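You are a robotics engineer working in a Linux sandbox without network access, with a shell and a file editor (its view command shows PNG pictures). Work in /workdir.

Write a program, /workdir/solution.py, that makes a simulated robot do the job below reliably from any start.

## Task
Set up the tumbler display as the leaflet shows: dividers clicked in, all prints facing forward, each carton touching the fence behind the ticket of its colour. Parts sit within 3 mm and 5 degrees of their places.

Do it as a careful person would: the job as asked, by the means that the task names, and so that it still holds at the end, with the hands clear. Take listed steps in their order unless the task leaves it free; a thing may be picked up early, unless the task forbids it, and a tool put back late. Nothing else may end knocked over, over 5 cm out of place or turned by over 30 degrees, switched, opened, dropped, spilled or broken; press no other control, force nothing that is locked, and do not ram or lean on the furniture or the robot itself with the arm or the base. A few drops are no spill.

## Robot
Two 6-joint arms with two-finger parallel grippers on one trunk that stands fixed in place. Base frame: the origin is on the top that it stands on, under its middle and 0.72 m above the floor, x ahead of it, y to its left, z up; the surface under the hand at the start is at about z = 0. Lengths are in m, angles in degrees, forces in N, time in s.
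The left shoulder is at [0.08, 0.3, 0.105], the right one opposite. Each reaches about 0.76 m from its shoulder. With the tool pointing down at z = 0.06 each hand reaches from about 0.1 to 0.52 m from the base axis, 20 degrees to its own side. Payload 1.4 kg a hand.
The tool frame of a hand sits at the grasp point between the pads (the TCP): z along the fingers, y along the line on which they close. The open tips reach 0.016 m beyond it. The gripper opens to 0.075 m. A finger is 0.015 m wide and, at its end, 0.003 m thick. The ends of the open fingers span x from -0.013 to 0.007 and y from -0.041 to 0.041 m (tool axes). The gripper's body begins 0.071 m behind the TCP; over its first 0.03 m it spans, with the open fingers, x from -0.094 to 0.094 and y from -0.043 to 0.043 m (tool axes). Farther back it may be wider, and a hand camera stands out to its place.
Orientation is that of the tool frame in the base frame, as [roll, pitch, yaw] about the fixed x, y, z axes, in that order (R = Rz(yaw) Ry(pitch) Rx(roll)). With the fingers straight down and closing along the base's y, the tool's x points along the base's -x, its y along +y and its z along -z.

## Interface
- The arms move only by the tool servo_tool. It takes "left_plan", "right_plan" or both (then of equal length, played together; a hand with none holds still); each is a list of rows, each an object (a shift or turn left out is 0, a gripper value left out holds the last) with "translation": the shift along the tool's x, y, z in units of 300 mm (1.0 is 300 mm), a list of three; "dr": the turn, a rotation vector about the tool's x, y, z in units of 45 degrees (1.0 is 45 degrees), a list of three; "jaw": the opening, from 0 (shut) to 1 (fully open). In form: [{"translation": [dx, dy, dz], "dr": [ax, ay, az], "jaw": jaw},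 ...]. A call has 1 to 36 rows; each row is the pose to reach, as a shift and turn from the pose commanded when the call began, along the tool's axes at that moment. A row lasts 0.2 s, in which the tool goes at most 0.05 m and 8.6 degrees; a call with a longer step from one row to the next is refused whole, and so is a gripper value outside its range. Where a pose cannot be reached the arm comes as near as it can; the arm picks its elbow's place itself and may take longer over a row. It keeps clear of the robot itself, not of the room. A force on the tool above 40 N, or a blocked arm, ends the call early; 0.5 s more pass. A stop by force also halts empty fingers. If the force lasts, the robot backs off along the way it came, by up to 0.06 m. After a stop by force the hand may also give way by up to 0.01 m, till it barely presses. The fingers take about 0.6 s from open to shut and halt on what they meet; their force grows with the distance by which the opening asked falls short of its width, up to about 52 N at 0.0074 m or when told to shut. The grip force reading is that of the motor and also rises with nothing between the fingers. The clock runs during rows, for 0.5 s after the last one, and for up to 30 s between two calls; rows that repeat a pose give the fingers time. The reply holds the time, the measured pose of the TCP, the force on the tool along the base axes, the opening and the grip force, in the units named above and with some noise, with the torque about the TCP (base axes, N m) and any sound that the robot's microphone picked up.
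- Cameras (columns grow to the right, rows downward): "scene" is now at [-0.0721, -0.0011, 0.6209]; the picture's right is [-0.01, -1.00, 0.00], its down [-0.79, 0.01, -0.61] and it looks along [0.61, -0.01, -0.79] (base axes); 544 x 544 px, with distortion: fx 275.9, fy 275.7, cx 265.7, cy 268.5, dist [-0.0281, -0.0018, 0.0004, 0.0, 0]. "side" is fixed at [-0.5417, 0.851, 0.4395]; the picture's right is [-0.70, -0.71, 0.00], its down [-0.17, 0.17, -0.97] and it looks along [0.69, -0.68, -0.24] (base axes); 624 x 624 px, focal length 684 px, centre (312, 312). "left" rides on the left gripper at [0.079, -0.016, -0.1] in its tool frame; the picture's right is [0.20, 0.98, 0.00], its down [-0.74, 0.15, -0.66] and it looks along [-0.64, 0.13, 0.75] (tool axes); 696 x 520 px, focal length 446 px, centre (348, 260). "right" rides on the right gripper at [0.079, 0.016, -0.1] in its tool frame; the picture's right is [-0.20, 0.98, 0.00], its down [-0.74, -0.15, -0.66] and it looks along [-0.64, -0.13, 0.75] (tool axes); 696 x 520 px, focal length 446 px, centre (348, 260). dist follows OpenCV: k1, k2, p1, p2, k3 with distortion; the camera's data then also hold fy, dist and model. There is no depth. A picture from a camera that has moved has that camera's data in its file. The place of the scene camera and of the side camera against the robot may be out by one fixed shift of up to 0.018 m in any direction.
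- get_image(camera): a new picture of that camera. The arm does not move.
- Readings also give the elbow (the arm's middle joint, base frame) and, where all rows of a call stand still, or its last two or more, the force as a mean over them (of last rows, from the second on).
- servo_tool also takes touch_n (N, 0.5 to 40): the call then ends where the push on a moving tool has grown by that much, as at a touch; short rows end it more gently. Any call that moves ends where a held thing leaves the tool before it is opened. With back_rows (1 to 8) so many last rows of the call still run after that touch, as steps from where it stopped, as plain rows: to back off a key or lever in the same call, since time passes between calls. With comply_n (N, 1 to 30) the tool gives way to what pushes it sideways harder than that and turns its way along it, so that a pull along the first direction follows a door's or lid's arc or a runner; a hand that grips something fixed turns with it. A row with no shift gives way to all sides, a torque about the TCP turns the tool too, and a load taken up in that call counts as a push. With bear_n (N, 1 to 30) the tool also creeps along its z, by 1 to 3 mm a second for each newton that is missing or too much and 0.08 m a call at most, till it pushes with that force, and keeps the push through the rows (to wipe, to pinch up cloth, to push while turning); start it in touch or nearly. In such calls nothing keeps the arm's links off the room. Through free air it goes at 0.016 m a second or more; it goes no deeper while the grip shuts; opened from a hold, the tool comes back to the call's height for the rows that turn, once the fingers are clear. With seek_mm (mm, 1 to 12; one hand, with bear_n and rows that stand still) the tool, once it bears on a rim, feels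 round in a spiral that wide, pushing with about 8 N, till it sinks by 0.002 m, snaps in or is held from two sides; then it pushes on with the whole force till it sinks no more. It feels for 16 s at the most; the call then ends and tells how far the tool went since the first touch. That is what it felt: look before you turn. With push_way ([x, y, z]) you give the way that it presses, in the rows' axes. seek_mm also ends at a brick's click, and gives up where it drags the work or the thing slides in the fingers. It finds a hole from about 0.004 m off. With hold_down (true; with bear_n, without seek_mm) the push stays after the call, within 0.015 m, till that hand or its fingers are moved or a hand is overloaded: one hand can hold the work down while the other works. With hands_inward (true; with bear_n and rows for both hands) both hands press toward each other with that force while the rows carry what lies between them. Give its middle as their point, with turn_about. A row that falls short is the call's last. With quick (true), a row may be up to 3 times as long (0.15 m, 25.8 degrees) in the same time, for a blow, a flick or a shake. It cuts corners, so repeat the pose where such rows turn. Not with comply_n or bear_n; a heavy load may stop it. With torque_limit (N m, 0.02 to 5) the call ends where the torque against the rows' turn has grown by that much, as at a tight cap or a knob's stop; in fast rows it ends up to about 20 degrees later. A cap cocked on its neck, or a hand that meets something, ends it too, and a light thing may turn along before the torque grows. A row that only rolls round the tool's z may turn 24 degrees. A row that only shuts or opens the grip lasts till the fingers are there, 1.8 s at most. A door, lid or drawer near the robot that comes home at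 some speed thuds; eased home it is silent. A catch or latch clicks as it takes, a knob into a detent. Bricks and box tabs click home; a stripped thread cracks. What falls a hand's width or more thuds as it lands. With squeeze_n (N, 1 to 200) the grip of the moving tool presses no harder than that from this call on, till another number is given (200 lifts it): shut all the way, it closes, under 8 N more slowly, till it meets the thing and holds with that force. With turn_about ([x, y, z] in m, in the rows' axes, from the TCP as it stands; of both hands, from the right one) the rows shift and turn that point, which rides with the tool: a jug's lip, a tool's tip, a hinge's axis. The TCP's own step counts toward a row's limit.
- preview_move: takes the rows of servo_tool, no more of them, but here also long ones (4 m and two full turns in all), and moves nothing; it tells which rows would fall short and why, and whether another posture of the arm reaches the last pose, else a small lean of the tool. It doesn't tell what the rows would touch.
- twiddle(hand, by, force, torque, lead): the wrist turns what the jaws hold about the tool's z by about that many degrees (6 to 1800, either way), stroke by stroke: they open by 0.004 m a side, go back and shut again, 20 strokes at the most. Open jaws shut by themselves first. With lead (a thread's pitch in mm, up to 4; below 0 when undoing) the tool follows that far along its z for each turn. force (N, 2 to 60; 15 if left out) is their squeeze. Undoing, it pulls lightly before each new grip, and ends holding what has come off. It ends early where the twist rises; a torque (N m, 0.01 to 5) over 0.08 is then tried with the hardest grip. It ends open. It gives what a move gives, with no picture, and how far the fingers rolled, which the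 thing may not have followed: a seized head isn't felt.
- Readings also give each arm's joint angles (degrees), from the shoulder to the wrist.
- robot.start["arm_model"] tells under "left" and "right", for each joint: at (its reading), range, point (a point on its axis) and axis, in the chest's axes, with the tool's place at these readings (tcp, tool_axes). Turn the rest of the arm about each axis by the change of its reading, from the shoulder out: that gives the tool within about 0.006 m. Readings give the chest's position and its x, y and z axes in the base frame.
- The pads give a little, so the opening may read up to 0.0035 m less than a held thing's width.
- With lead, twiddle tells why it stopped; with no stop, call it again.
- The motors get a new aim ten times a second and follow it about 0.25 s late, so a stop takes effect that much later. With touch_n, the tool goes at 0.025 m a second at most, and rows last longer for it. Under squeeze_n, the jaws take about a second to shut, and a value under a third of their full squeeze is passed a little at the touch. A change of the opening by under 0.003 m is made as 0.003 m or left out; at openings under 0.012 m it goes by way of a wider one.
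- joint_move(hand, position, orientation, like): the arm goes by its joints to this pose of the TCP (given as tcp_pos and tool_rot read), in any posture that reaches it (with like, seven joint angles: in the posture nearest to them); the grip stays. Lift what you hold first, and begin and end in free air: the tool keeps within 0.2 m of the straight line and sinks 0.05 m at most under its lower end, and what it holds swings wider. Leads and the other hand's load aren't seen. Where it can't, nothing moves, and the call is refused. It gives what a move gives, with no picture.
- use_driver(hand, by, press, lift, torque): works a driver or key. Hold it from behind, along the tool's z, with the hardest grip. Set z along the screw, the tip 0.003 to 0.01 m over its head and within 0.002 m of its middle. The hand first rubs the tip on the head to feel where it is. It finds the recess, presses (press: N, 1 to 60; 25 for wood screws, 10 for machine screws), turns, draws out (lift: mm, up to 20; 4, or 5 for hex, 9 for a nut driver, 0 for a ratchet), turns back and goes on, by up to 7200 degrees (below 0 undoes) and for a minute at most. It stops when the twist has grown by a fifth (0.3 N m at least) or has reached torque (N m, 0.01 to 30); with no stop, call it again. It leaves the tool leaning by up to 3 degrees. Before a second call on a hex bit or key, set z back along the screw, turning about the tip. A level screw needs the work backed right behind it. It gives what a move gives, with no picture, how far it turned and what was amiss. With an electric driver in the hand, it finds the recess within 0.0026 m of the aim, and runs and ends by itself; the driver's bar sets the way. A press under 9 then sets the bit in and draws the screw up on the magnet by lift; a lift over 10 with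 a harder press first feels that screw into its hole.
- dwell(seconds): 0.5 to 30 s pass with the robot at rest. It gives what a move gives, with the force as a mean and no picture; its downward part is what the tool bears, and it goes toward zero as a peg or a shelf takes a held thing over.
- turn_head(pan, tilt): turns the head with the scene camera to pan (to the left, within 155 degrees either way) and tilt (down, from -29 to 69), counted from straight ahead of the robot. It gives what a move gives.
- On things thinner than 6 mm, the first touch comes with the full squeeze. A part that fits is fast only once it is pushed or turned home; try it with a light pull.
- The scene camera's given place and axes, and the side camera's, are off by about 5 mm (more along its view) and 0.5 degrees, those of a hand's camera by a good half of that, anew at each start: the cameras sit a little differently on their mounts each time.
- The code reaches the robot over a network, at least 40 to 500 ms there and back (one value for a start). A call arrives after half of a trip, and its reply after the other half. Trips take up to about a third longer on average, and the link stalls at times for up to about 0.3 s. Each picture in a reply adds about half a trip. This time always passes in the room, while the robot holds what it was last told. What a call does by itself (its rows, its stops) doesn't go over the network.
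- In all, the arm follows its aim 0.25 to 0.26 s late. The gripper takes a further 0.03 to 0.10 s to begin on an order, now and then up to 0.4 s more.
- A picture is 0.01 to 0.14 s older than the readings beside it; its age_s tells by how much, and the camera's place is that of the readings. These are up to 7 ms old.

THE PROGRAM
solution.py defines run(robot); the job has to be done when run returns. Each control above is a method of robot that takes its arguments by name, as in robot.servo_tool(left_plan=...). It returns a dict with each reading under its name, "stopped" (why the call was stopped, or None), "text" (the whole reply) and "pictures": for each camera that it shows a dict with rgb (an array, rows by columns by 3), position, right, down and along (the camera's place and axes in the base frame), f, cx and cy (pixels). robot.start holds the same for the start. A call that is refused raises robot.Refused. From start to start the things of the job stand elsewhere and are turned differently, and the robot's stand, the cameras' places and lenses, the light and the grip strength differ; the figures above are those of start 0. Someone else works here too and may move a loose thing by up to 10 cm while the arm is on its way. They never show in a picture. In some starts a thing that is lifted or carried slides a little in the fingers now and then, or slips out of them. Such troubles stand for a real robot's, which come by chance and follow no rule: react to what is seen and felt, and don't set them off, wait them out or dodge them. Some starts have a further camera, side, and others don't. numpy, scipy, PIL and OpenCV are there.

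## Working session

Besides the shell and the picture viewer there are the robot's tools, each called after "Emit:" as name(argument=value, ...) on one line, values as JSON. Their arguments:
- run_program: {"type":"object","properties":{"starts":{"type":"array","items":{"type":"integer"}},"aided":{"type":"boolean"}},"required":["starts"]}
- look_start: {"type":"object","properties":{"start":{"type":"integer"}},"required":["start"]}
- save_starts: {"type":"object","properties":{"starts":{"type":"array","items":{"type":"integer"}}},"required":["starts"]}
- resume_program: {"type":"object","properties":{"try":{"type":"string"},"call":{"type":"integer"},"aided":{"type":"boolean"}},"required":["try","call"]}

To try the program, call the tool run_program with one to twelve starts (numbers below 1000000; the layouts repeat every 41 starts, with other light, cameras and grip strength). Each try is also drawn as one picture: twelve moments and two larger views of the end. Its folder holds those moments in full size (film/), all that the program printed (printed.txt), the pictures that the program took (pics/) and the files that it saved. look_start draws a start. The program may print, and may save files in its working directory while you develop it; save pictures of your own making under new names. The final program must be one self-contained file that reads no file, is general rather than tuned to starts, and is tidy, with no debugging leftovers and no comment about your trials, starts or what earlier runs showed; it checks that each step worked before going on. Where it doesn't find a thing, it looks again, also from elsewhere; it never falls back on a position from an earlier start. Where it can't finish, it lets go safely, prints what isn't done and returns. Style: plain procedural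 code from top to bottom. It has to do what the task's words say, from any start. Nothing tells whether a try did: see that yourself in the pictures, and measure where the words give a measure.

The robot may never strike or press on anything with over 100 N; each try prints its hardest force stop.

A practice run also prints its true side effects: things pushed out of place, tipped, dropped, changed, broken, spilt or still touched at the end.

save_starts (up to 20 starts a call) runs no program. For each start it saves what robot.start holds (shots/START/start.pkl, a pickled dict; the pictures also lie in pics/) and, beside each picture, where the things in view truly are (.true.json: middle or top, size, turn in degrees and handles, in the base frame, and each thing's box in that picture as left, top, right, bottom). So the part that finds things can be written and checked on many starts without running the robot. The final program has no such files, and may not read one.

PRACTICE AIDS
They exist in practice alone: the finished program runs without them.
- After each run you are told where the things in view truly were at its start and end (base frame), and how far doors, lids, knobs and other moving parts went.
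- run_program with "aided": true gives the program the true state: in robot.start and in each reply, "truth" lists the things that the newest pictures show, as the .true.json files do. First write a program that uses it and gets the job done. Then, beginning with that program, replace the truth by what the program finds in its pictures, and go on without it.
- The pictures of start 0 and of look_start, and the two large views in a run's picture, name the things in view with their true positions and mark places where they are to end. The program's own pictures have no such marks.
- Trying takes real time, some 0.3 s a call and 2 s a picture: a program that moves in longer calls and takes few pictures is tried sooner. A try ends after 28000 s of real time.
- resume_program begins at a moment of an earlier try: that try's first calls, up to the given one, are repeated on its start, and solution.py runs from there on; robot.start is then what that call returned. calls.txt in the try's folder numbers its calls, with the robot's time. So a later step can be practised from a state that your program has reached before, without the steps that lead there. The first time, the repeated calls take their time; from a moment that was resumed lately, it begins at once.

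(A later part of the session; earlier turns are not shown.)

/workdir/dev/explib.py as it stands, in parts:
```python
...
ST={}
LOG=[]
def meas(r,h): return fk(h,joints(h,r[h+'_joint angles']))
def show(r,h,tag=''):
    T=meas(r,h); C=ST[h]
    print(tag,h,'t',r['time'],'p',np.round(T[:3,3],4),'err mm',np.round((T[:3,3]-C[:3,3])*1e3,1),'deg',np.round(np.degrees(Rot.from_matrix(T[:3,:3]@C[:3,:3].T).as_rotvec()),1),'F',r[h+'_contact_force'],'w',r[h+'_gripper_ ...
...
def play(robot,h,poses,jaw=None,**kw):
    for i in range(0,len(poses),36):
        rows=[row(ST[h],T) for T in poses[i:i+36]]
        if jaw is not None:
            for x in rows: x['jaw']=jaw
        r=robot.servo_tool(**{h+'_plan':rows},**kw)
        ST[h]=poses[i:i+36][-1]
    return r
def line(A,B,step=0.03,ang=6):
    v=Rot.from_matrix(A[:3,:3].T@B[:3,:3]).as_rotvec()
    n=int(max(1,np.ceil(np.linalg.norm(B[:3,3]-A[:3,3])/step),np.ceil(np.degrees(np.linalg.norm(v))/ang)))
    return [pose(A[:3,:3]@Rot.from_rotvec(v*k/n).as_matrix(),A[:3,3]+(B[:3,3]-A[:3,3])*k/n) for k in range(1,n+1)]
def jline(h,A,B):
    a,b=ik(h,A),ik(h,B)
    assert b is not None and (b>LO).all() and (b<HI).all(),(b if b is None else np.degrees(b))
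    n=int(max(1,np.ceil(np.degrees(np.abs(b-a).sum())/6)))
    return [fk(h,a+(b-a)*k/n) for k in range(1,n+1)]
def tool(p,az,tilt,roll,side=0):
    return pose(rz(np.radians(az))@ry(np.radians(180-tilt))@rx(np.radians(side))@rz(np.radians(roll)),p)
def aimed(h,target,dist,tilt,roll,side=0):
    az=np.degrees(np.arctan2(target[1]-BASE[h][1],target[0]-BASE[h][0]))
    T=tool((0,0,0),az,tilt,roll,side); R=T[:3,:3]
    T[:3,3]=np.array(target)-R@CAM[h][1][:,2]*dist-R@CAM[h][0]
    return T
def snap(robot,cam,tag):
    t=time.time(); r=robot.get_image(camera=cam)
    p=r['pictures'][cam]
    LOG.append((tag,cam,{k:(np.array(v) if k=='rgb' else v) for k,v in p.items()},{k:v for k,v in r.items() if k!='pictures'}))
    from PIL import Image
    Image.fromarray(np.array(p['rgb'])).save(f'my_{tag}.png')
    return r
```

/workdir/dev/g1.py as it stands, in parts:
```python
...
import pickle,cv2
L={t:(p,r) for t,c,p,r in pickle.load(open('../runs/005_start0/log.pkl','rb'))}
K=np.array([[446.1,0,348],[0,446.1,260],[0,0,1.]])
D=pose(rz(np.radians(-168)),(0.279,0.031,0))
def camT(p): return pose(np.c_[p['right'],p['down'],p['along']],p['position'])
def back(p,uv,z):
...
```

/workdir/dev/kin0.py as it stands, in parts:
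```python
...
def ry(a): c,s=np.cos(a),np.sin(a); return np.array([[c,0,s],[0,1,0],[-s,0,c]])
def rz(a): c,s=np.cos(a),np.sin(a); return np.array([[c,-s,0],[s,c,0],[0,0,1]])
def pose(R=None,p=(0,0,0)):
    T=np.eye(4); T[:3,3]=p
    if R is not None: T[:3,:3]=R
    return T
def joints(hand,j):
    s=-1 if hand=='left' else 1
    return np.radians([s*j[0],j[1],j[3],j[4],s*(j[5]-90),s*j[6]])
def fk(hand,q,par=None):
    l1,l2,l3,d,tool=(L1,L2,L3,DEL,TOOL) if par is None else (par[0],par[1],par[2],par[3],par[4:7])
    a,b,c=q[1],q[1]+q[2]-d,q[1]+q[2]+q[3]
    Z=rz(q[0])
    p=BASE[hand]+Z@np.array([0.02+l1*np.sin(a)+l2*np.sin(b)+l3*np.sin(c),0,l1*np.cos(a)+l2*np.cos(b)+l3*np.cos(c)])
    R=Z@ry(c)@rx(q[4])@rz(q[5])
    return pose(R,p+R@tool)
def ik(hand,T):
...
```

```bash
cd /workdir/dev; cat > g2.py <<'E'
from kin0 import *
import pickle,cv2
from scipy.optimize import least_squares
from scipy.ndimage import map_coordinates
L={t:(p,r) for t,c,p,r in pickle.load(open('../runs/005_start0/log.pkl','rb'))}
K=np.array([[446.1,0,348],[0,446.1,260],[0,0,1.]])
G=dict(h=16,yr=-63,fy=-49,fl=106,fw=2.2,dy0=-26,dy1=56,dw=2.6,dx0=33,dx1=99,ty=-73,tw=2.2,tl=25,tx=66,hy=73,hw=2.7,hl=106,ry0=67,ry1=79,rl=111,rh=38)
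names=list(G)
def edges(g):
    E=[]
    def slot(x0,x1,y0,y1,z):
        c=[(x0,y0,z),(x1,y0,z),(x1,y1,z),(x0,y1,z)]
        for i in range(4): E.append((c[i],c[(i+1)%4],(-1,-1,-1)))
    h=g['h']
    slot(-g['fl'],g['fl'],g['fy']-g['fw'],g['fy']+g['fw'],h)
    for x in (-g['dx1'],-g['dx0'],g['dx0'],g['dx1']): slot(x-g['dw'],x+g['dw'],g['dy0'],g['dy1'],h)
    for x in (-g['tx'],0,g['tx']): slot(x-g['tl'],x+g['tl'],g['ty']-g['tw'],g['ty']+g['tw'],h)
    slot(-g['hl'],g['hl'],g['hy']-g['hw'],g['hy']+g['hw'],g['rh'])
    E.append(((-125,g['yr'],h),(125,g['yr'],h),(-1,0.5,1)))
    for z in (h,0):
      c=[(-125,g['yr'],z),(-125,-86,z),(125,-86,z),(125,g['yr'],z),(125,86,z),(-125,86,z)]
      for i in range(6): E.append((c[i],c[(i+1)%6],(0,0,0)))
    c=[(-g['rl'],g['ry0'],g['rh']),(g['rl'],g['ry0'],g['rh']),(g['rl'],g['ry1'],g['rh']),(-g['rl'],g['ry1'],g['rh'])]
    for i in range(4): E.append((c[i],c[(i+1)%4],(0,0,0)))
    E.append(((-g['rl'],g['ry0'],h),(g['rl'],g['ry0'],h),(0,0,0)))
    return np.array([e[0] for e in E],float),np.array([e[1] for e in E],float),np.array([e[2] for e in E],float)
def proj(v,P):
    Q=Rot.from_rotvec(v[:3]).apply(P)+v[3:]; return Q[:,:2]/Q[:,2:]*446.1+[348,260]
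def hidden(v,P,g):
    c=-Rot.from_rotvec(v[:3]).inv().apply(v[3:]); out=np.zeros(len(P),bool)
    for lo,hi in (((-125,-86,0),(125,86,g['h'])),((-g['rl'],g['ry0'],0),(g['rl'],g['ry1'],g['rh']))):
        d=c-P; a=(np.array(lo)+.1-P)/d; b=(np.array(hi)-.1-P)/d
        t0=np.minimum(a,b).max(1); t1=np.maximum(a,b).min(1); out|=(t0<t1)&(t1>0)
    return out
pts={'deck0':[((246,82),(125,-86,16)),((138,257),(125,86,16)),((546,283),(-125,-86,16)),((248,149),(106,-49,16)),((332,226),(33,-26,16)),((271,282),(33,56,16)),((396,369),(-111,67,38))],
'deck1':[((196,23),(125,-63,16)),((72,266),(125,86,16)),((594,270),(-125,-86,16)),((223,74),(106,-49,16)),((215,118),(99,-26,16)),((144,240),(99,56,16)),((416,433),(-111,67,38))],
'deck2':[((124,26),(106,-49,16)),((116,87),(99,-26,16)),((28,249),(99,56,16)),((614,316),(-125,-86,16)),((396,290),(-33,-26,16)),((290,390),(-33,56,16))],
'deck3':[((52,186),(106,-49,16)),((215,169),(33,-26,16)),((307,320),(33,56,16)),((371,102),(-33,-26,16)),((620,240),(-99,56,16)),((197,412),(106,73,38)),((671,319),(-106,73,38))],
'deck4':[((297,205),(33,56,16)),((495,198),(33,-26,16)),((299,414),(-99,56,16)),((436,398),(-99,-26,16)),((548,15),(99,-26,16)),((255,460),(-106,73,38)),((297,329),(-33,56,16))]}
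V={}
for k,p in pts.items():
    ok,r,t=cv2.solvePnP(np.array([b for a,b in p],float),np.array([a for a,b in p],float),K,None,flags=cv2.SOLVEPNP_SQPNP); V[k]=np.r_[r.ravel(),t.ravel()]
st=np.array([L[k][0]['rgb'] for k in L if k[:4] in('deck','rack')]).max((0,3))
mask=cv2.dilate(cv2.morphologyEx((st<125).astype('u1'),cv2.MORPH_OPEN,np.ones((3,3))),np.ones((9,9)))
g=dict(G)
for it,R in enumerate((7,6,5,4,3,2,2)):
    A,B,W=edges(g); obs=[]
    ei=np.concatenate([[i]*max(2,int(np.linalg.norm(B[i]-A[i])/3)) for i in range(len(A))]); 
    tt=np.concatenate([(np.arange(n)+1)/(n+1) for n in np.bincount(ei)])
    for k,v in V.items():
        im=cv2.GaussianBlur(L[k][0]['rgb'].astype('f4'),(0,0),0.7)
        P=A[ei]+(B-A)[ei]*tt[:,None]; uv=proj(v,P); d=(B-A)[ei]; d/=np.linalg.norm(d,axis=1)[:,None]
        t=proj(v,P+d)-uv; n=np.c_[t[:,1],-t[:,0]]; n/=np.linalg.norm(n,axis=1)[:,None]
        s=np.arange(-R-1,R+1.01,0.25); X=uv[:,None]+s[None,:,None]*n[:,None]
        I=np.stack([map_coordinates(im[...,c],[X[...,1],X[...,0]],order=1) for c in range(3)],-1)
        gr=I[:,8:]-I[:,:-8]; s=s[4:-4]
        r=np.where(np.abs(W[ei]).sum(1)[:,None]>0,(gr*W[ei][:,None]).sum(-1),np.linalg.norm(gr,axis=-1))
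        j=r.argmax(1); m=r.max(1); w=np.clip(r-0.7*m[:,None],0,None)*(np.abs(s-s[j][:,None])<1.6); off=(w*s).sum(1)/(w.sum(1)+1e-9)
        ok=(m>25)&(j>0)&(j<len(s)-1)&~hidden(v,P,g)&(uv>8).all(1)&(uv<[688,512]).all(1)
        ok[ok]&=mask[uv[ok,1].astype(int),uv[ok,0].astype(int)]==0
        obs.append((ei[ok],tt[ok],(uv+off[:,None]*n)[ok],n[ok]))
    def res(x):
        g=dict(zip(names,x[30:])); A,B,W=edges(g)
        return np.concatenate([((proj(x[6*i:6*i+6],A[e]+(B-A)[e]*t[:,None])-u)*n).sum(1) for i,(e,t,u,n) in enumerate(obs)]+[[(g['rh']-38)*.01]])
    r=least_squares(res,np.r_[np.concatenate(list(V.values())),[g[n] for n in names]],loss='cauchy',f_scale=R/6)
    g=dict(zip(names,r.x[30:])); V={k:r.x[6*i:6*i+6] for i,k in enumerate(V)}
    print(R,len(r.fun),np.median(np.abs(r.fun)))
print({k:round(float(v),2) for k,v in g.items()})
D=pose(rz(np.radians(-168)),(0.279,0.031,0))
for k,v in V.items():
    p=L[k][0]; C=D@np.linalg.inv(pose(Rot.from_rotvec(v[:3]).as_matrix(),v[3:]/1000)); C0=pose(np.c_[p['right'],p['down'],p['along']],p['position'])
    print(k,np.round((C[:3,3]-C0[:3,3])*1000,1),np.round(np.degrees(Rot.from_matrix(C[:3,:3]@C0[:3,:3].T).as_rotvec()),2))
    im=cv2.resize(L[k][0]['rgb'][...,::-1],None,fx=2,fy=2); A,B,W=edges(g)
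    for a,b in zip(proj(v,A),proj(v,B)): cv2.line(im,tuple(((a*2+.5)*16).astype(int)),tuple(((b*2+.5)*16).astype(int)),(0,255,0),1,cv2.LINE_AA,4)
    cv2.imwrite(f'../pics/fit_{k}.png',im)
E
python3 g2.py
```

```text
7 3482 0.2522792297722495
6 3699 0.2802886360559377
5 3754 0.23868475886559787
4 1575 0.09092057526635156
3 1687 0.06421100152661263
2 1712 0.06110119920232461Traceback (most recent call last):
  File "/workdir/dev/g2.py", line 48, in <module>
    ei=np.concatenate([[i]*max(2,int(np.linalg.norm(B[i]-A[i])/3)) for i in range(len(A))]);
                       ~~~^~~~~~~~~~~~~~~~~~~~~~~~~~~~~~~~~~~~~~~~
MemoryError
```

View /workdir/pics/fit_deck3.png

```text
The path /workdir/pics/fit_deck3.png does not exist. Please provide a valid path.
```

```bash
cd /workdir/dev; sed -i "s/+\[\[(g\['rh'\]-38)\*.01\]\])/+[(x[30:]-np.array([G[n] for n in names]))*.05])/; s/print(R,len(r.fun),np.median(np.abs(r.fun)))/print(R,len(r.fun),np.median(np.abs(r.fun)),np.round(r.x[30:],1).tolist())/" g2.py; sed -i "s/loss='cauchy',f_scale=R\/6/loss='soft_l1',f_scale=R\/10,x_scale='jac'/" g2.py; python3 g2.py
```

```text
7 3502 0.5010793672461327 [21.2, -63.2, -51.0, 106.2, 2.0, -31.0, 52.6, 2.5, 33.4, 100.0, -74.2, 1.9, 24.5, 66.2, 75.9, 2.7, 107.0, 69.6, 78.8, 113.3, 41.4]
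6 3764 0.45556045651347427 [24.1, -63.4, -51.3, 106.3, 2.0, -31.8, 51.1, 2.5, 33.3, 99.9, -74.4, 2.0, 24.5, 66.3, 74.8, 2.9, 106.9, 68.6, 76.3, 112.7, 44.6]
5 3763 0.31930868803978857 [25.2, -63.6, -51.6, 106.1, 2.0, -32.2, 49.7, 2.5, 33.2, 99.5, -74.7, 2.0, 24.6, 66.2, 73.0, 2.8, 106.0, 67.2, 74.3, 112.0, 45.9]
4 3757 0.20745820284679334 [25.2, -63.9, -51.9, 106.0, 2.0, -32.5, 48.9, 2.5, 33.1, 99.3, -74.9, 2.0, 24.7, 66.1, 72.6, 2.5, 105.9, 66.6, 74.4, 112.0, 45.3]
3 3627 0.1324361668724084 [25.4, -64.1, -52.1, 105.9, 2.0, -32.7, 48.5, 2.5, 33.0, 99.2, -75.1, 2.0, 24.7, 66.1, 72.2, 2.4, 105.9, 66.3, 74.5, 112.1, 45.2]
2 3645 0.11231540083941263 [24.9, -64.0, -52.0, 105.9, 2.0, -32.7, 48.5, 2.5, 33.0, 99.2, -75.1, 2.0, 24.7, 66.1, 72.1, 2.4, 105.8, 66.1, 74.5, 112.0, 44.8]
2 3644 0.11156777238951174 [24.4, -64.0, -52.0, 105.9, 2.0, -32.7, 48.6, 2.5, 33.0, 99.2, -75.1, 2.0, 24.7, 66.1, 72.1, 2.4, 105.8, 66.2, 74.5, 112.0, 44.3]
{'h': 24.39, 'yr': -64.02, 'fy': -52.0, 'fl': 105.94, 'fw': 1.97, 'dy0': -32.7, 'dy1': 48.56, 'dw': 2.48, 'dx0': 33.03, 'dx1': 99.18, 'ty': -75.06, 'tw': 1.95, 'tl': 24.71, 'tx': 66.08, 'hy': 72.12, 'hw': 2.39, 'hl': 105.83, 'ry0': 66.17, 'ry1': 74.53, 'rl': 112.03, 'rh': 44.34}
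deck0 [2.8 6.8 3.7] [ 1.57  0.45 -1.72]
deck1 [2.7 4.  5.2] [ 1.11  0.74 -1.8 ]
deck2 [2.7 4.4 5.4] [ 0.95  0.9  -1.81]
deck3 [6.8 3.1 2.7] [ 0.9   1.03 -1.49]
deck4 [-0.8  2.3  1.2] [-0.16 -0.13 -1.73]
```

View /workdir/pics/fit_deck3.png

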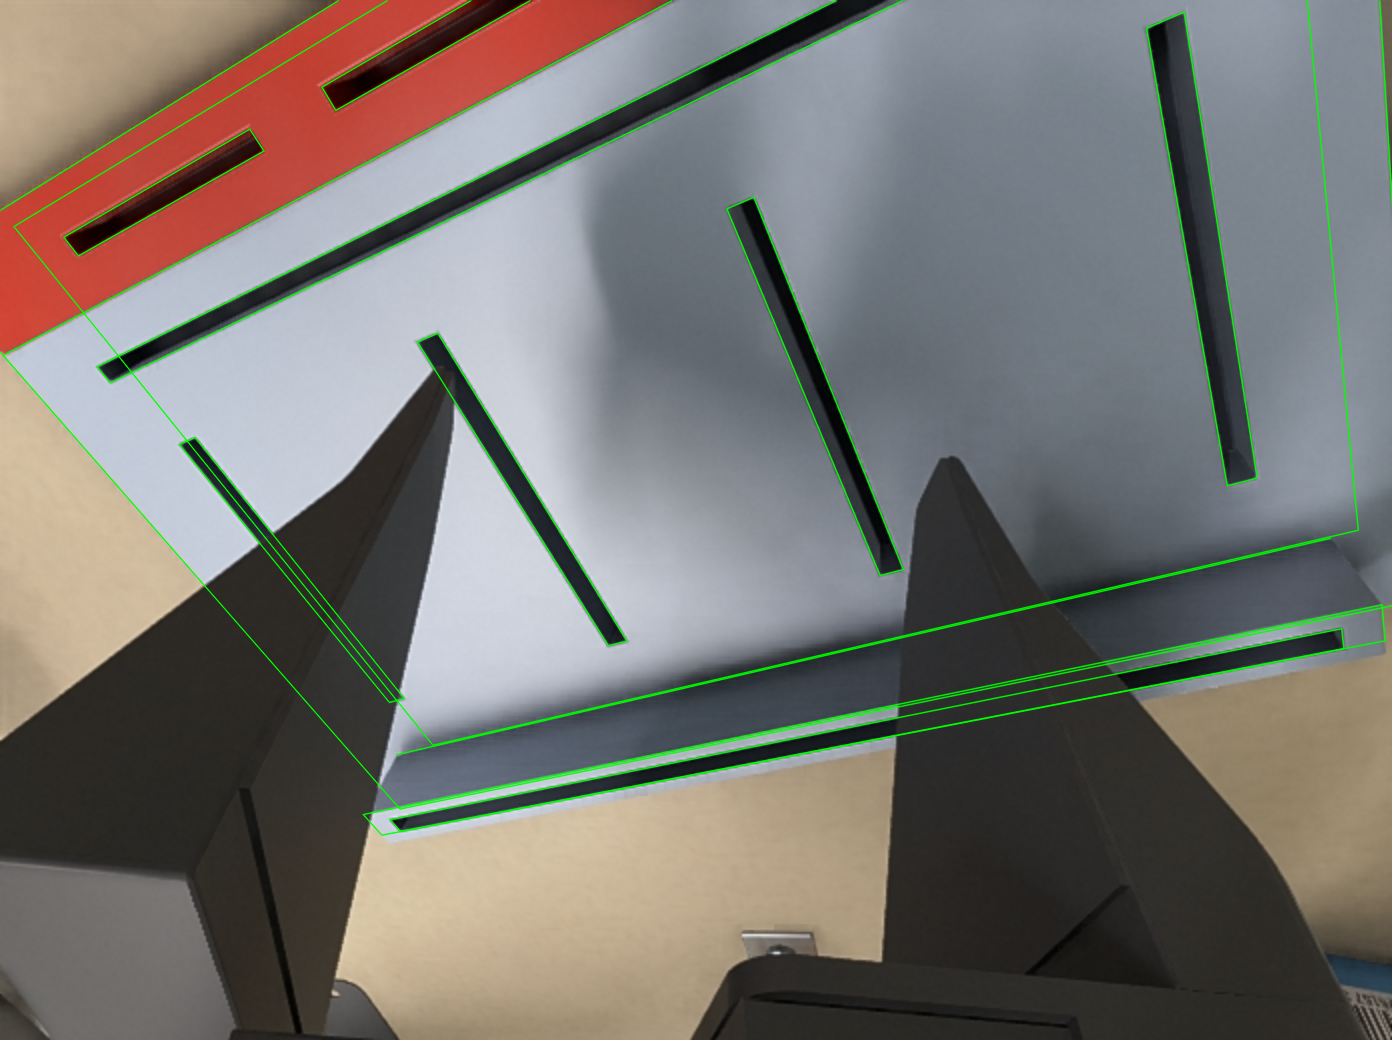

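```bash
cd /workdir/dev; cat > ex2.py <<'E'
def run(robot):
    r=robot.start
    for h in ('left','right'): ST[h]=meas(r,h)
    for h,y in (('left',0.3),('right',-0.3)):
        r=play(robot,h,line(ST[h],tool((0.27,y,0.24),0,35,0)))
    # finger masks
    for h,y,az in (('left',0.55,70),('right',-0.55,-70)):
        r=play(robot,h,jline(h,ST[h],tool((0.15,y,0.2),az,30,0)))
        r=play(robot,h,jline(h,ST[h],tool((0.15,y,0.1),az,0,0)))
        for j in (1,0.75,0.4,0.2,0.05,0):
            r=play(robot,h,[ST[h]]*4,jaw=j); show(r,h); snap(robot,h,f'jaw_{h}_{j}')
        r=play(robot,h,jline(h,ST[h],tool((0.15,y,0.2),az,30,0)),jaw=1)
    r=play(robot,'left',jline('left',ST['left'],tool((0.28,0.2,0.3),-25,60,0)))
    r=play(robot,'right',jline('right',ST['right'],aimed('right',(0.22,0.2,0.32),0.42,75,0)),jaw=0); show(r,'right')
    for i,(ti,ro,sd,j) in enumerate(((45,0,0,1),(45,0,0,0.05),(45,90,0,1),(45,-90,0,1),(45,-90,0,0.05),(45,45,0,1))):
        T=tool((0.30,0.2,0.24),0,ti,ro,sd)
        r=play(robot,'left',jline('left',ST['left'],T)+[T]*2,jaw=j); show(r,'left'); snap(robot,'right',f'hand{i}')
        LOG[-1][3].update(r)
    r=play(robot,'left',jline('left',ST['left'],tool((0.25,0.35,0.26),10,40,0)))
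    h='right'
    G=lambda z,turn=0: pose(None,(0.279,0.031,0))@pose(rz(np.radians(-168+turn)))@pose(rz(np.pi)@ry(np.pi),(0,0.072,z))
    r=play(robot,h,jline(h,ST[h],G(0.09)),jaw=0.4); show(r,h); snap(robot,h,'ridge0')
    r=play(robot,h,line(ST[h],G(0.02),0.01),touch_n=5); show(r,h); print(r['text'][:300])
    ST[h]=meas(r,h)
    r=play(robot,h,[ST[h]]*2); show(r,h,'still')
    r=play(robot,h,[pose(None,(0,0,0.003))@ST[h]]*2); show(r,h,'up3')
    r=play(robot,h,[ST[h]]*3,jaw=0); show(r,h,'shut'); print(r[h+'_gripper_force']); snap(robot,h,'ridge1')
    z=ST[h][2,3]
    for a in (20,40,60):
        r=play(robot,h,[G(z,a-20+k*2) for k in range(1,11)]); show(r,h,'turn'); print(r[h+'_moment'],r['truth'][0] if r.get('truth') else None)
        r=snap(robot,'scene',f'turn{a}'); print(r['truth'][0])
    r=play(robot,h,[ST[h]]*3,jaw=0.4)
    r=play(robot,h,line(ST[h],G(0.1,60)))
    pickle.dump(LOG,open('log.pkl','wb'))
E
python3 - <<'E'
exec(open('kin0.py').read());exec(open('explib.py').read())
G=lambda z,turn=0: pose(None,(0.279,0.031,0))@pose(rz(np.radians(-168+turn)))@pose(rz(np.pi)@ry(np.pi),(0,0.072,z))
for h,T in [('left',tool((0.15,0.55,0.1),70,0,0)),('left',tool((0.15,0.55,0.2),70,30,0)),('left',tool((0.28,0.2,0.3),-25,60,0)),('right',aimed('right',(0.22,0.2,0.32),0.42,75,0)),('right',G(0.09)),('right',G(0.03,60)),('right',G(0.1,60))]+[('left',tool((0.30,0.2,0.24),0,45,ro)) for ro in (0,90,-90)]:
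    q=ik(h,T);print(np.round(T[:3,3],3),None if q is None else np.round(np.degrees(q)))
E
```

```text
[0.15 0.55 0.1 ] [ 70.   8. 101.  70.   0.   0.]
[0.15 0.55 0.2 ] [ 70. -17. 104.  63.   0.   0.]
[0.28 0.2  0.3 ] [-24. -39. 107.  53.   1.   1.]
[ 0.105 -0.033  0.192] [ 90. -55. 149.  11.  17.   5.]
[ 0.294 -0.039  0.09 ] [44. 26. 81. 73.  0. 32.]
[0.347 0.009 0.03 ] [ 49.  46.  62.  72.  -0. -23.]
[0.347 0.009 0.1  ] [ 49.  48.  42.  90.  -0. -23.]
[0.3  0.2  0.24] [-33. -26. 106.  60. -23. -25.]
[0.3  0.2  0.24] [-50. -25. 111.  61. -33.  50.]
[0.3  0.2  0.24] [ -25.  -39.  119.   58.  -17. -108.]
```

```bash
cd /workdir/dev; sed -i "s/aimed('right',(0.22,0.2,0.32),0.42,75,0)/tool((0.3,-0.03,0.26),95,60,0)/; s/G(0.1,60)/G(0.08,60)/" ex2.py; python3 - <<'E'
exec(open('kin0.py').read());exec(open('explib.py').read())
T=tool((0.3,-0.03,0.26),95,60,0);print(np.degrees(ik('right',T)))
E
cat kin0.py explib.py ex2.py > ../solution.py
```

```text
[ 30.72920318  -3.26127519  90.44692009  55.87430204 -51.27559997
 -46.05632403]
```

Emit:
run_program(starts=[0], aided=true)

```text
start 0: the program ran to its end; ended at 121 s after 64 calls; force stops 0; side effects: none; picture: runs/006_start0/film.png
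truly, at the start (base frame, m): display deck middle [0.279, 0.031, 0.019], turned -168.0 degrees; front fence middle [0.438, 0.3, 0.023], turned -90.0 degrees; header board middle [0.484, 0.3, 0.1], turned -90.0 degrees; little tumbler carton middle [0.463, -0.308, 0.063], turned 82.0 degrees; yellow price ticket middle [0.27, -0.28, 0.024], turned -90.0 degrees; little tumbler carton middle [0.423, -0.399, 0.063], turned -14.0 degrees; pink price ticket middle [0.27, -0.342, 0.024], turned -90.0 degrees; little tumbler carton middle [0.424, -0.199, 0.063], turned -18.0 degrees; blue price ticket middle [0.27, -0.218, 0.024], turned -90.0 degrees; lane divider middle [0.31, 0.33, 0.034], turned -90.0 degrees; lane divider middle [0.31, 0.29, 0.034], turned -90.0 degrees; lane divider middle [0.31, 0.25, 0.034], turned -90.0 degrees; lane divider middle [0.31, 0.21, 0.034], turned -90.0 degrees; leaflet middle [0.696, -0.102, 0.133], turned -87.0 degrees
truly, at the end (base frame, m): display deck middle [0.279, 0.031, 0.019], turned -168.0 degrees; front fence middle [0.438, 0.3, 0.023], turned -90.0 degrees; header board middle [0.484, 0.3, 0.1], turned -90.0 degrees; little tumbler carton middle [0.463, -0.308, 0.063], turned 82.0 degrees; yellow price ticket middle [0.27, -0.28, 0.024], turned -90.0 degrees; little tumbler carton middle [0.423, -0.399, 0.063], turned -14.0 degrees; pink price ticket middle [0.27, -0.342, 0.024], turned -90.0 degrees; little tumbler carton middle [0.424, -0.199, 0.063], turned -18.0 degrees; blue price ticket middle [0.27, -0.218, 0.024], turned -90.0 degrees; lane divider middle [0.31, 0.33, 0.034], turned -90.0 degrees; lane divider middle [0.31, 0.29, 0.034], turned -90.0 degrees; lane divider middle [0.31, 0.25, 0.034], turned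 -90.0 degrees; lane divider middle [0.31, 0.21, 0.034], turned -90.0 degrees; leaflet middle [0.696, -0.102, 0.133], turned -87.0 degrees
e []
 left t 89.6 p [0.3003 0.2002 0.2388] err mm [ 0.3  0.2 -1.2] deg [-0.1  0.1 -0. ] F [-1.4, 0.7, -0.8] w 0.0751 None []
 right t 102.4 p [ 0.2947 -0.0403  0.0926] err mm [ 0.7 -0.9  2.6] deg [ 0.3 -0.4 -0.1] F [-2.3, -3.0, -0.3] w 0.03 None []
 right t 105.4 p [ 0.2932 -0.04    0.0569] err mm [-0.8 -0.6 36.9] deg [ 0.3 -0.1 -0.1] F [3.3, 3.2, 0.2] w 0.03 stopped in row 5 (right hand): the force on the tool changed by as much as was asked; the commanded pose now lies on the row's line, as far along as the tool got []
time: 105.4
left_tcp_pos: [0.2501, 0.3517, 0.2594]
left_tool_rot: [179.5, 40.2, -170.5]
left_contact_force: [0.3, -0.7, 0.5]
left_moment: [-0.02, 0.0, -0.03]
left_gripper_width: 0.0751
left_gripper_force: 0.1
left_joint angles: [-18.0, -34.1, 0.0, 102.0, 72.2, 85.0, -6.5]
left_elbow: [-0.0622, 0.26,
still right t 106.5 p [ 0.2936 -0.0405  0.0563] err mm [ 0.4 -0.5 -0.6] deg [-0.1  0.1 -0.1] F [-0.1, 0.1, 0.1] w 0.03 None []
up3 right t 107.5 p [ 0.2932 -0.04    0.0567] err mm [-0.  -0.  -3.1] deg [-0.1  0.1 -0. ] F [-0.5, 0.1, 0.2] w 0.03 None []
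shut right t 109.3 p [ 0.2937 -0.0404  0.0572] err mm [ 0.5 -0.4 -2.7] deg [-0.1  0.1 -0.1] F [-1.0, 0.2, 0.4] w 0.0 None []
40.3
turn right t 112.4 p [ 0.3185 -0.0292  0.0595] err mm [ 1.4  0.8 -0.4] deg [ 0.1 -0.4 -0.1] F [-1.0, -2.0, -1.2] w 0.0 None []
[0.02, 0.01, -0.04] {'name': 'display deck', 'centre': [0.279, 0.031, 0.019], 'size': [0.25, 0.172, 0.038], 'yaw': -168.0, 'tilt': 0, 'foot_top_z': [0.0, 0.038]}
{'name': 'display deck', 'centre': [0.279, 0.031, 0.019], 'size': [0.25, 0.172, 0.038], 'yaw': -168.0, 'tilt': 0, 'foot_top_z': [0.0, 0.038]}
turn right t 115.5 p [ 0.3372 -0.0128  0.0591] err mm [ 1.5  0.5 -0.7] deg [ 0.  -0.1 -0.4] F [-4.1, -6.8, -2.1] w 0.0 None []
[-0.01, -0.01, -0.01] {'name': 'display deck', 'centre': [0.279, 0.031, 0.019], 'size': [0.25, 0.172, 0.038], 'yaw': -168.0, 'tilt': 0, 'foot_top_z': [0.0, 0.038]}
{'name': 'display deck', 'centre': [0.279, 0.031, 0.019], 'size': [0.25, 0.172, 0.038], 'yaw': -168.0, 'tilt': 0, 'foot_top_z': [0.0, 0.038]}
turn right t 118.5 p [0.3482 0.0092 0.0599] err mm [0.8 0.4 0.1] deg [-0.  -0.4 -0.2] F [-3.7, -4.3, -1.7] w 0.0 None []
[-0.03, -0.05, 0.04] {'name': 'display deck', 'centre': [0.279, 0.031, 0.019], 'size': [0.25, 0.172, 0.038], 'yaw': -168.0, 'tilt': 0, 'foot_top_z': [0.0, 0.038]}
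{'name': 'display deck', 'centre': [0.279, 0.031, 0.019], 'size': [0.25, 0.172, 0.038], 'yaw': -168.0, 'tilt': 0, 'foot_top_z': [0.0, 0.038]}
```

```bash
cd /workdir/dev; cat > mont.py <<'E'
import sys
from PIL import Image
out,cols,scale=sys.argv[1],int(sys.argv[2]),float(sys.argv[3]); fs=sys.argv[4:]
ims=[Image.open(f).convert('RGB') for f in fs]
w=int(max(i.width for i in ims)*scale);h=int(max(i.height for i in ims)*scale)
W=Image.new('RGB',(w*cols,h*((len(ims)+cols-1)//cols)))
for k,i in enumerate(ims): W.paste(i.resize((int(i.width*scale),int(i.height*scale)),Image.LANCZOS),((k%cols)*w,(k//cols)*h))
W.save('/workdir/pics/'+out+'.png')
E
cd ../runs/006_start0; python3 ../../dev/mont.py a 3 0.9 my_hand?.png; python3 ../../dev/mont.py b 4 0.6 my_jaw_left_{0.4,0.05,0}.png my_ridge0.png my_jaw_right_{0.4,0.05,0}.png my_ridge1.png
```

```text
(no output)
```

View /workdir/pics/a.png

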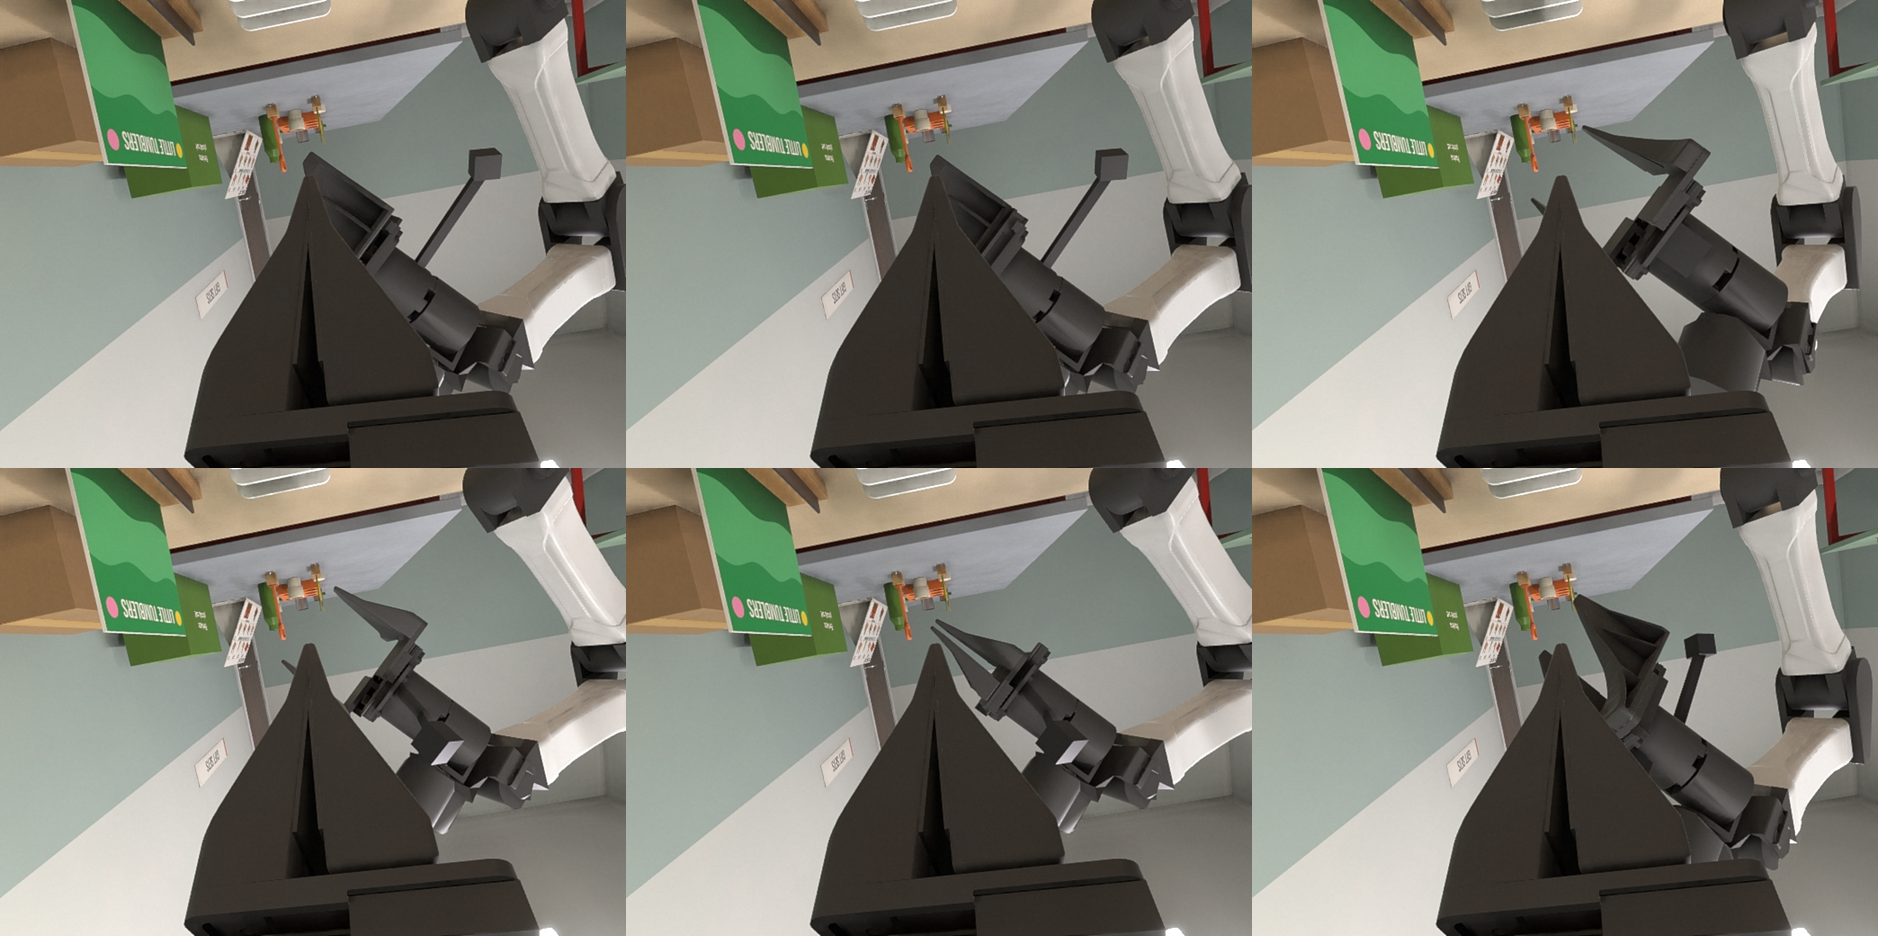

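View /workdir/pics/b.png

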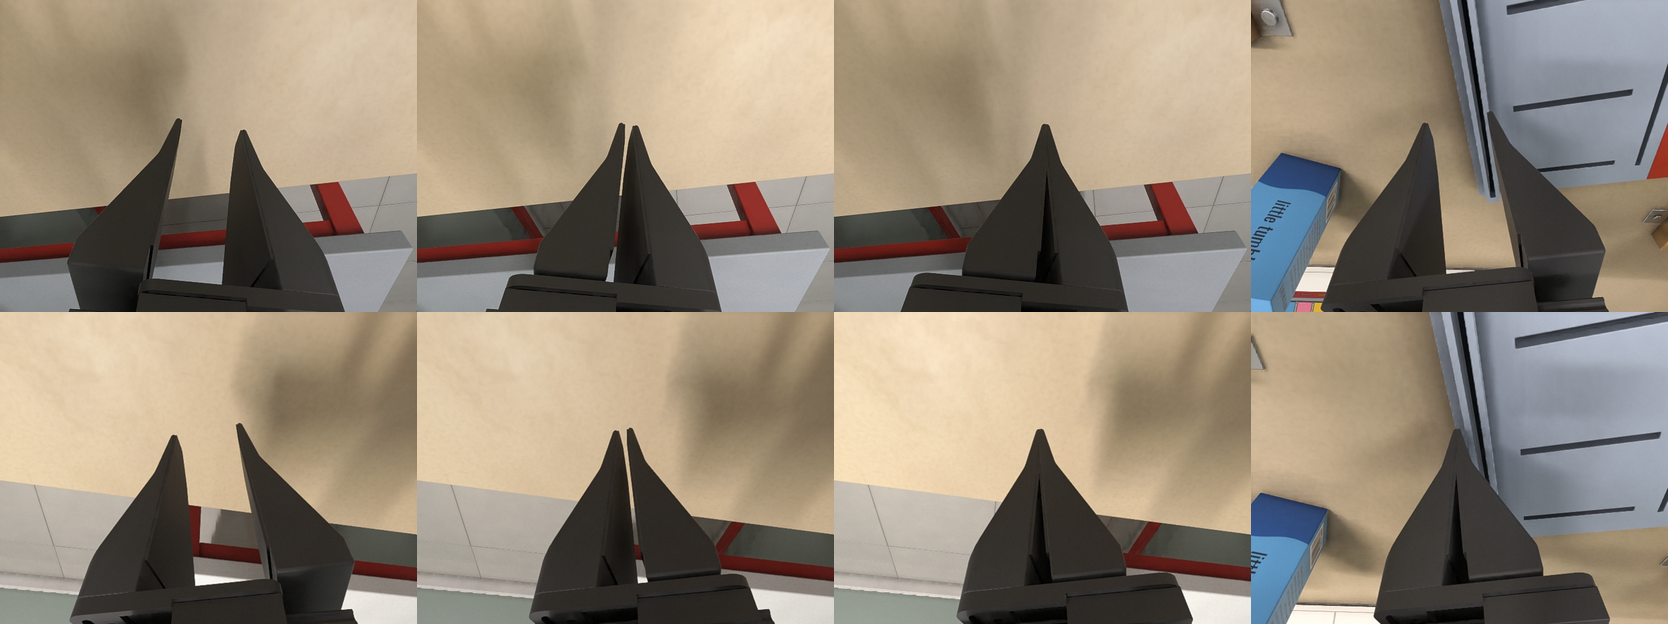

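```bash
cd /workdir/dev; cat > g3.py <<'E'
from kin0 import *
import pickle,cv2
L={t:(p,r) for t,c,p,r in pickle.load(open('../runs/006_start0/log.pkl','rb'))}
out=[]
for k,ax,off in (('hand1',0,0),('hand3',1,-0.03),('hand4',1,-0.03)):
    p,r=L[k]; T=fk('left',joints('left',r['left_joint angles']))
    a,z=np.meshgrid(np.arange(-130,130,.4)/1000,np.arange(-290,50,.4)/1000)
    P=np.stack([a,a*0,z] if ax==0 else [a*0+off,a,z],-1)@T[:3,:3].T+T[:3,3]-p['position']
    u=P@p['right']/(P@p['along'])*446.1+348;v=P@p['down']/(P@p['along'])*446.1+260
    im=cv2.remap(p['rgb'][...,::-1],u.astype('f4'),v.astype('f4'),cv2.INTER_CUBIC)
    im=(255*(im/255.)**.6).astype('u1').copy()
    for g in range(-120,130,20): cv2.line(im,(int((g+130)/.4),0),(int((g+130)/.4),850),(0,255*(g==0),255),1); cv2.putText(im,str(g),(int((g+130)/.4),12),0,.4,(255,255,0))
    for g in range(-280,50,20): cv2.line(im,(0,int((g+290)/.4)),(650,int((g+290)/.4)),(0,255*(g==0),255),1); cv2.putText(im,str(g),(0,int((g+290)/.4)),0,.4,(255,255,0))
    out.append(im); print(k,np.linalg.inv(T)@np.r_[p['position'],1])
cv2.imwrite('../pics/a.png',np.hstack(out))
E
python3 g3.py
```

```text
hand1 [ 0.00296306 -0.35867016 -0.00466134  1.        ]
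hand3 [ 3.58477138e-01  8.60088141e-04 -5.66088362e-03  1.00000000e+00]
hand4 [ 0.35796337  0.00116603 -0.00579978  1.        ]
```

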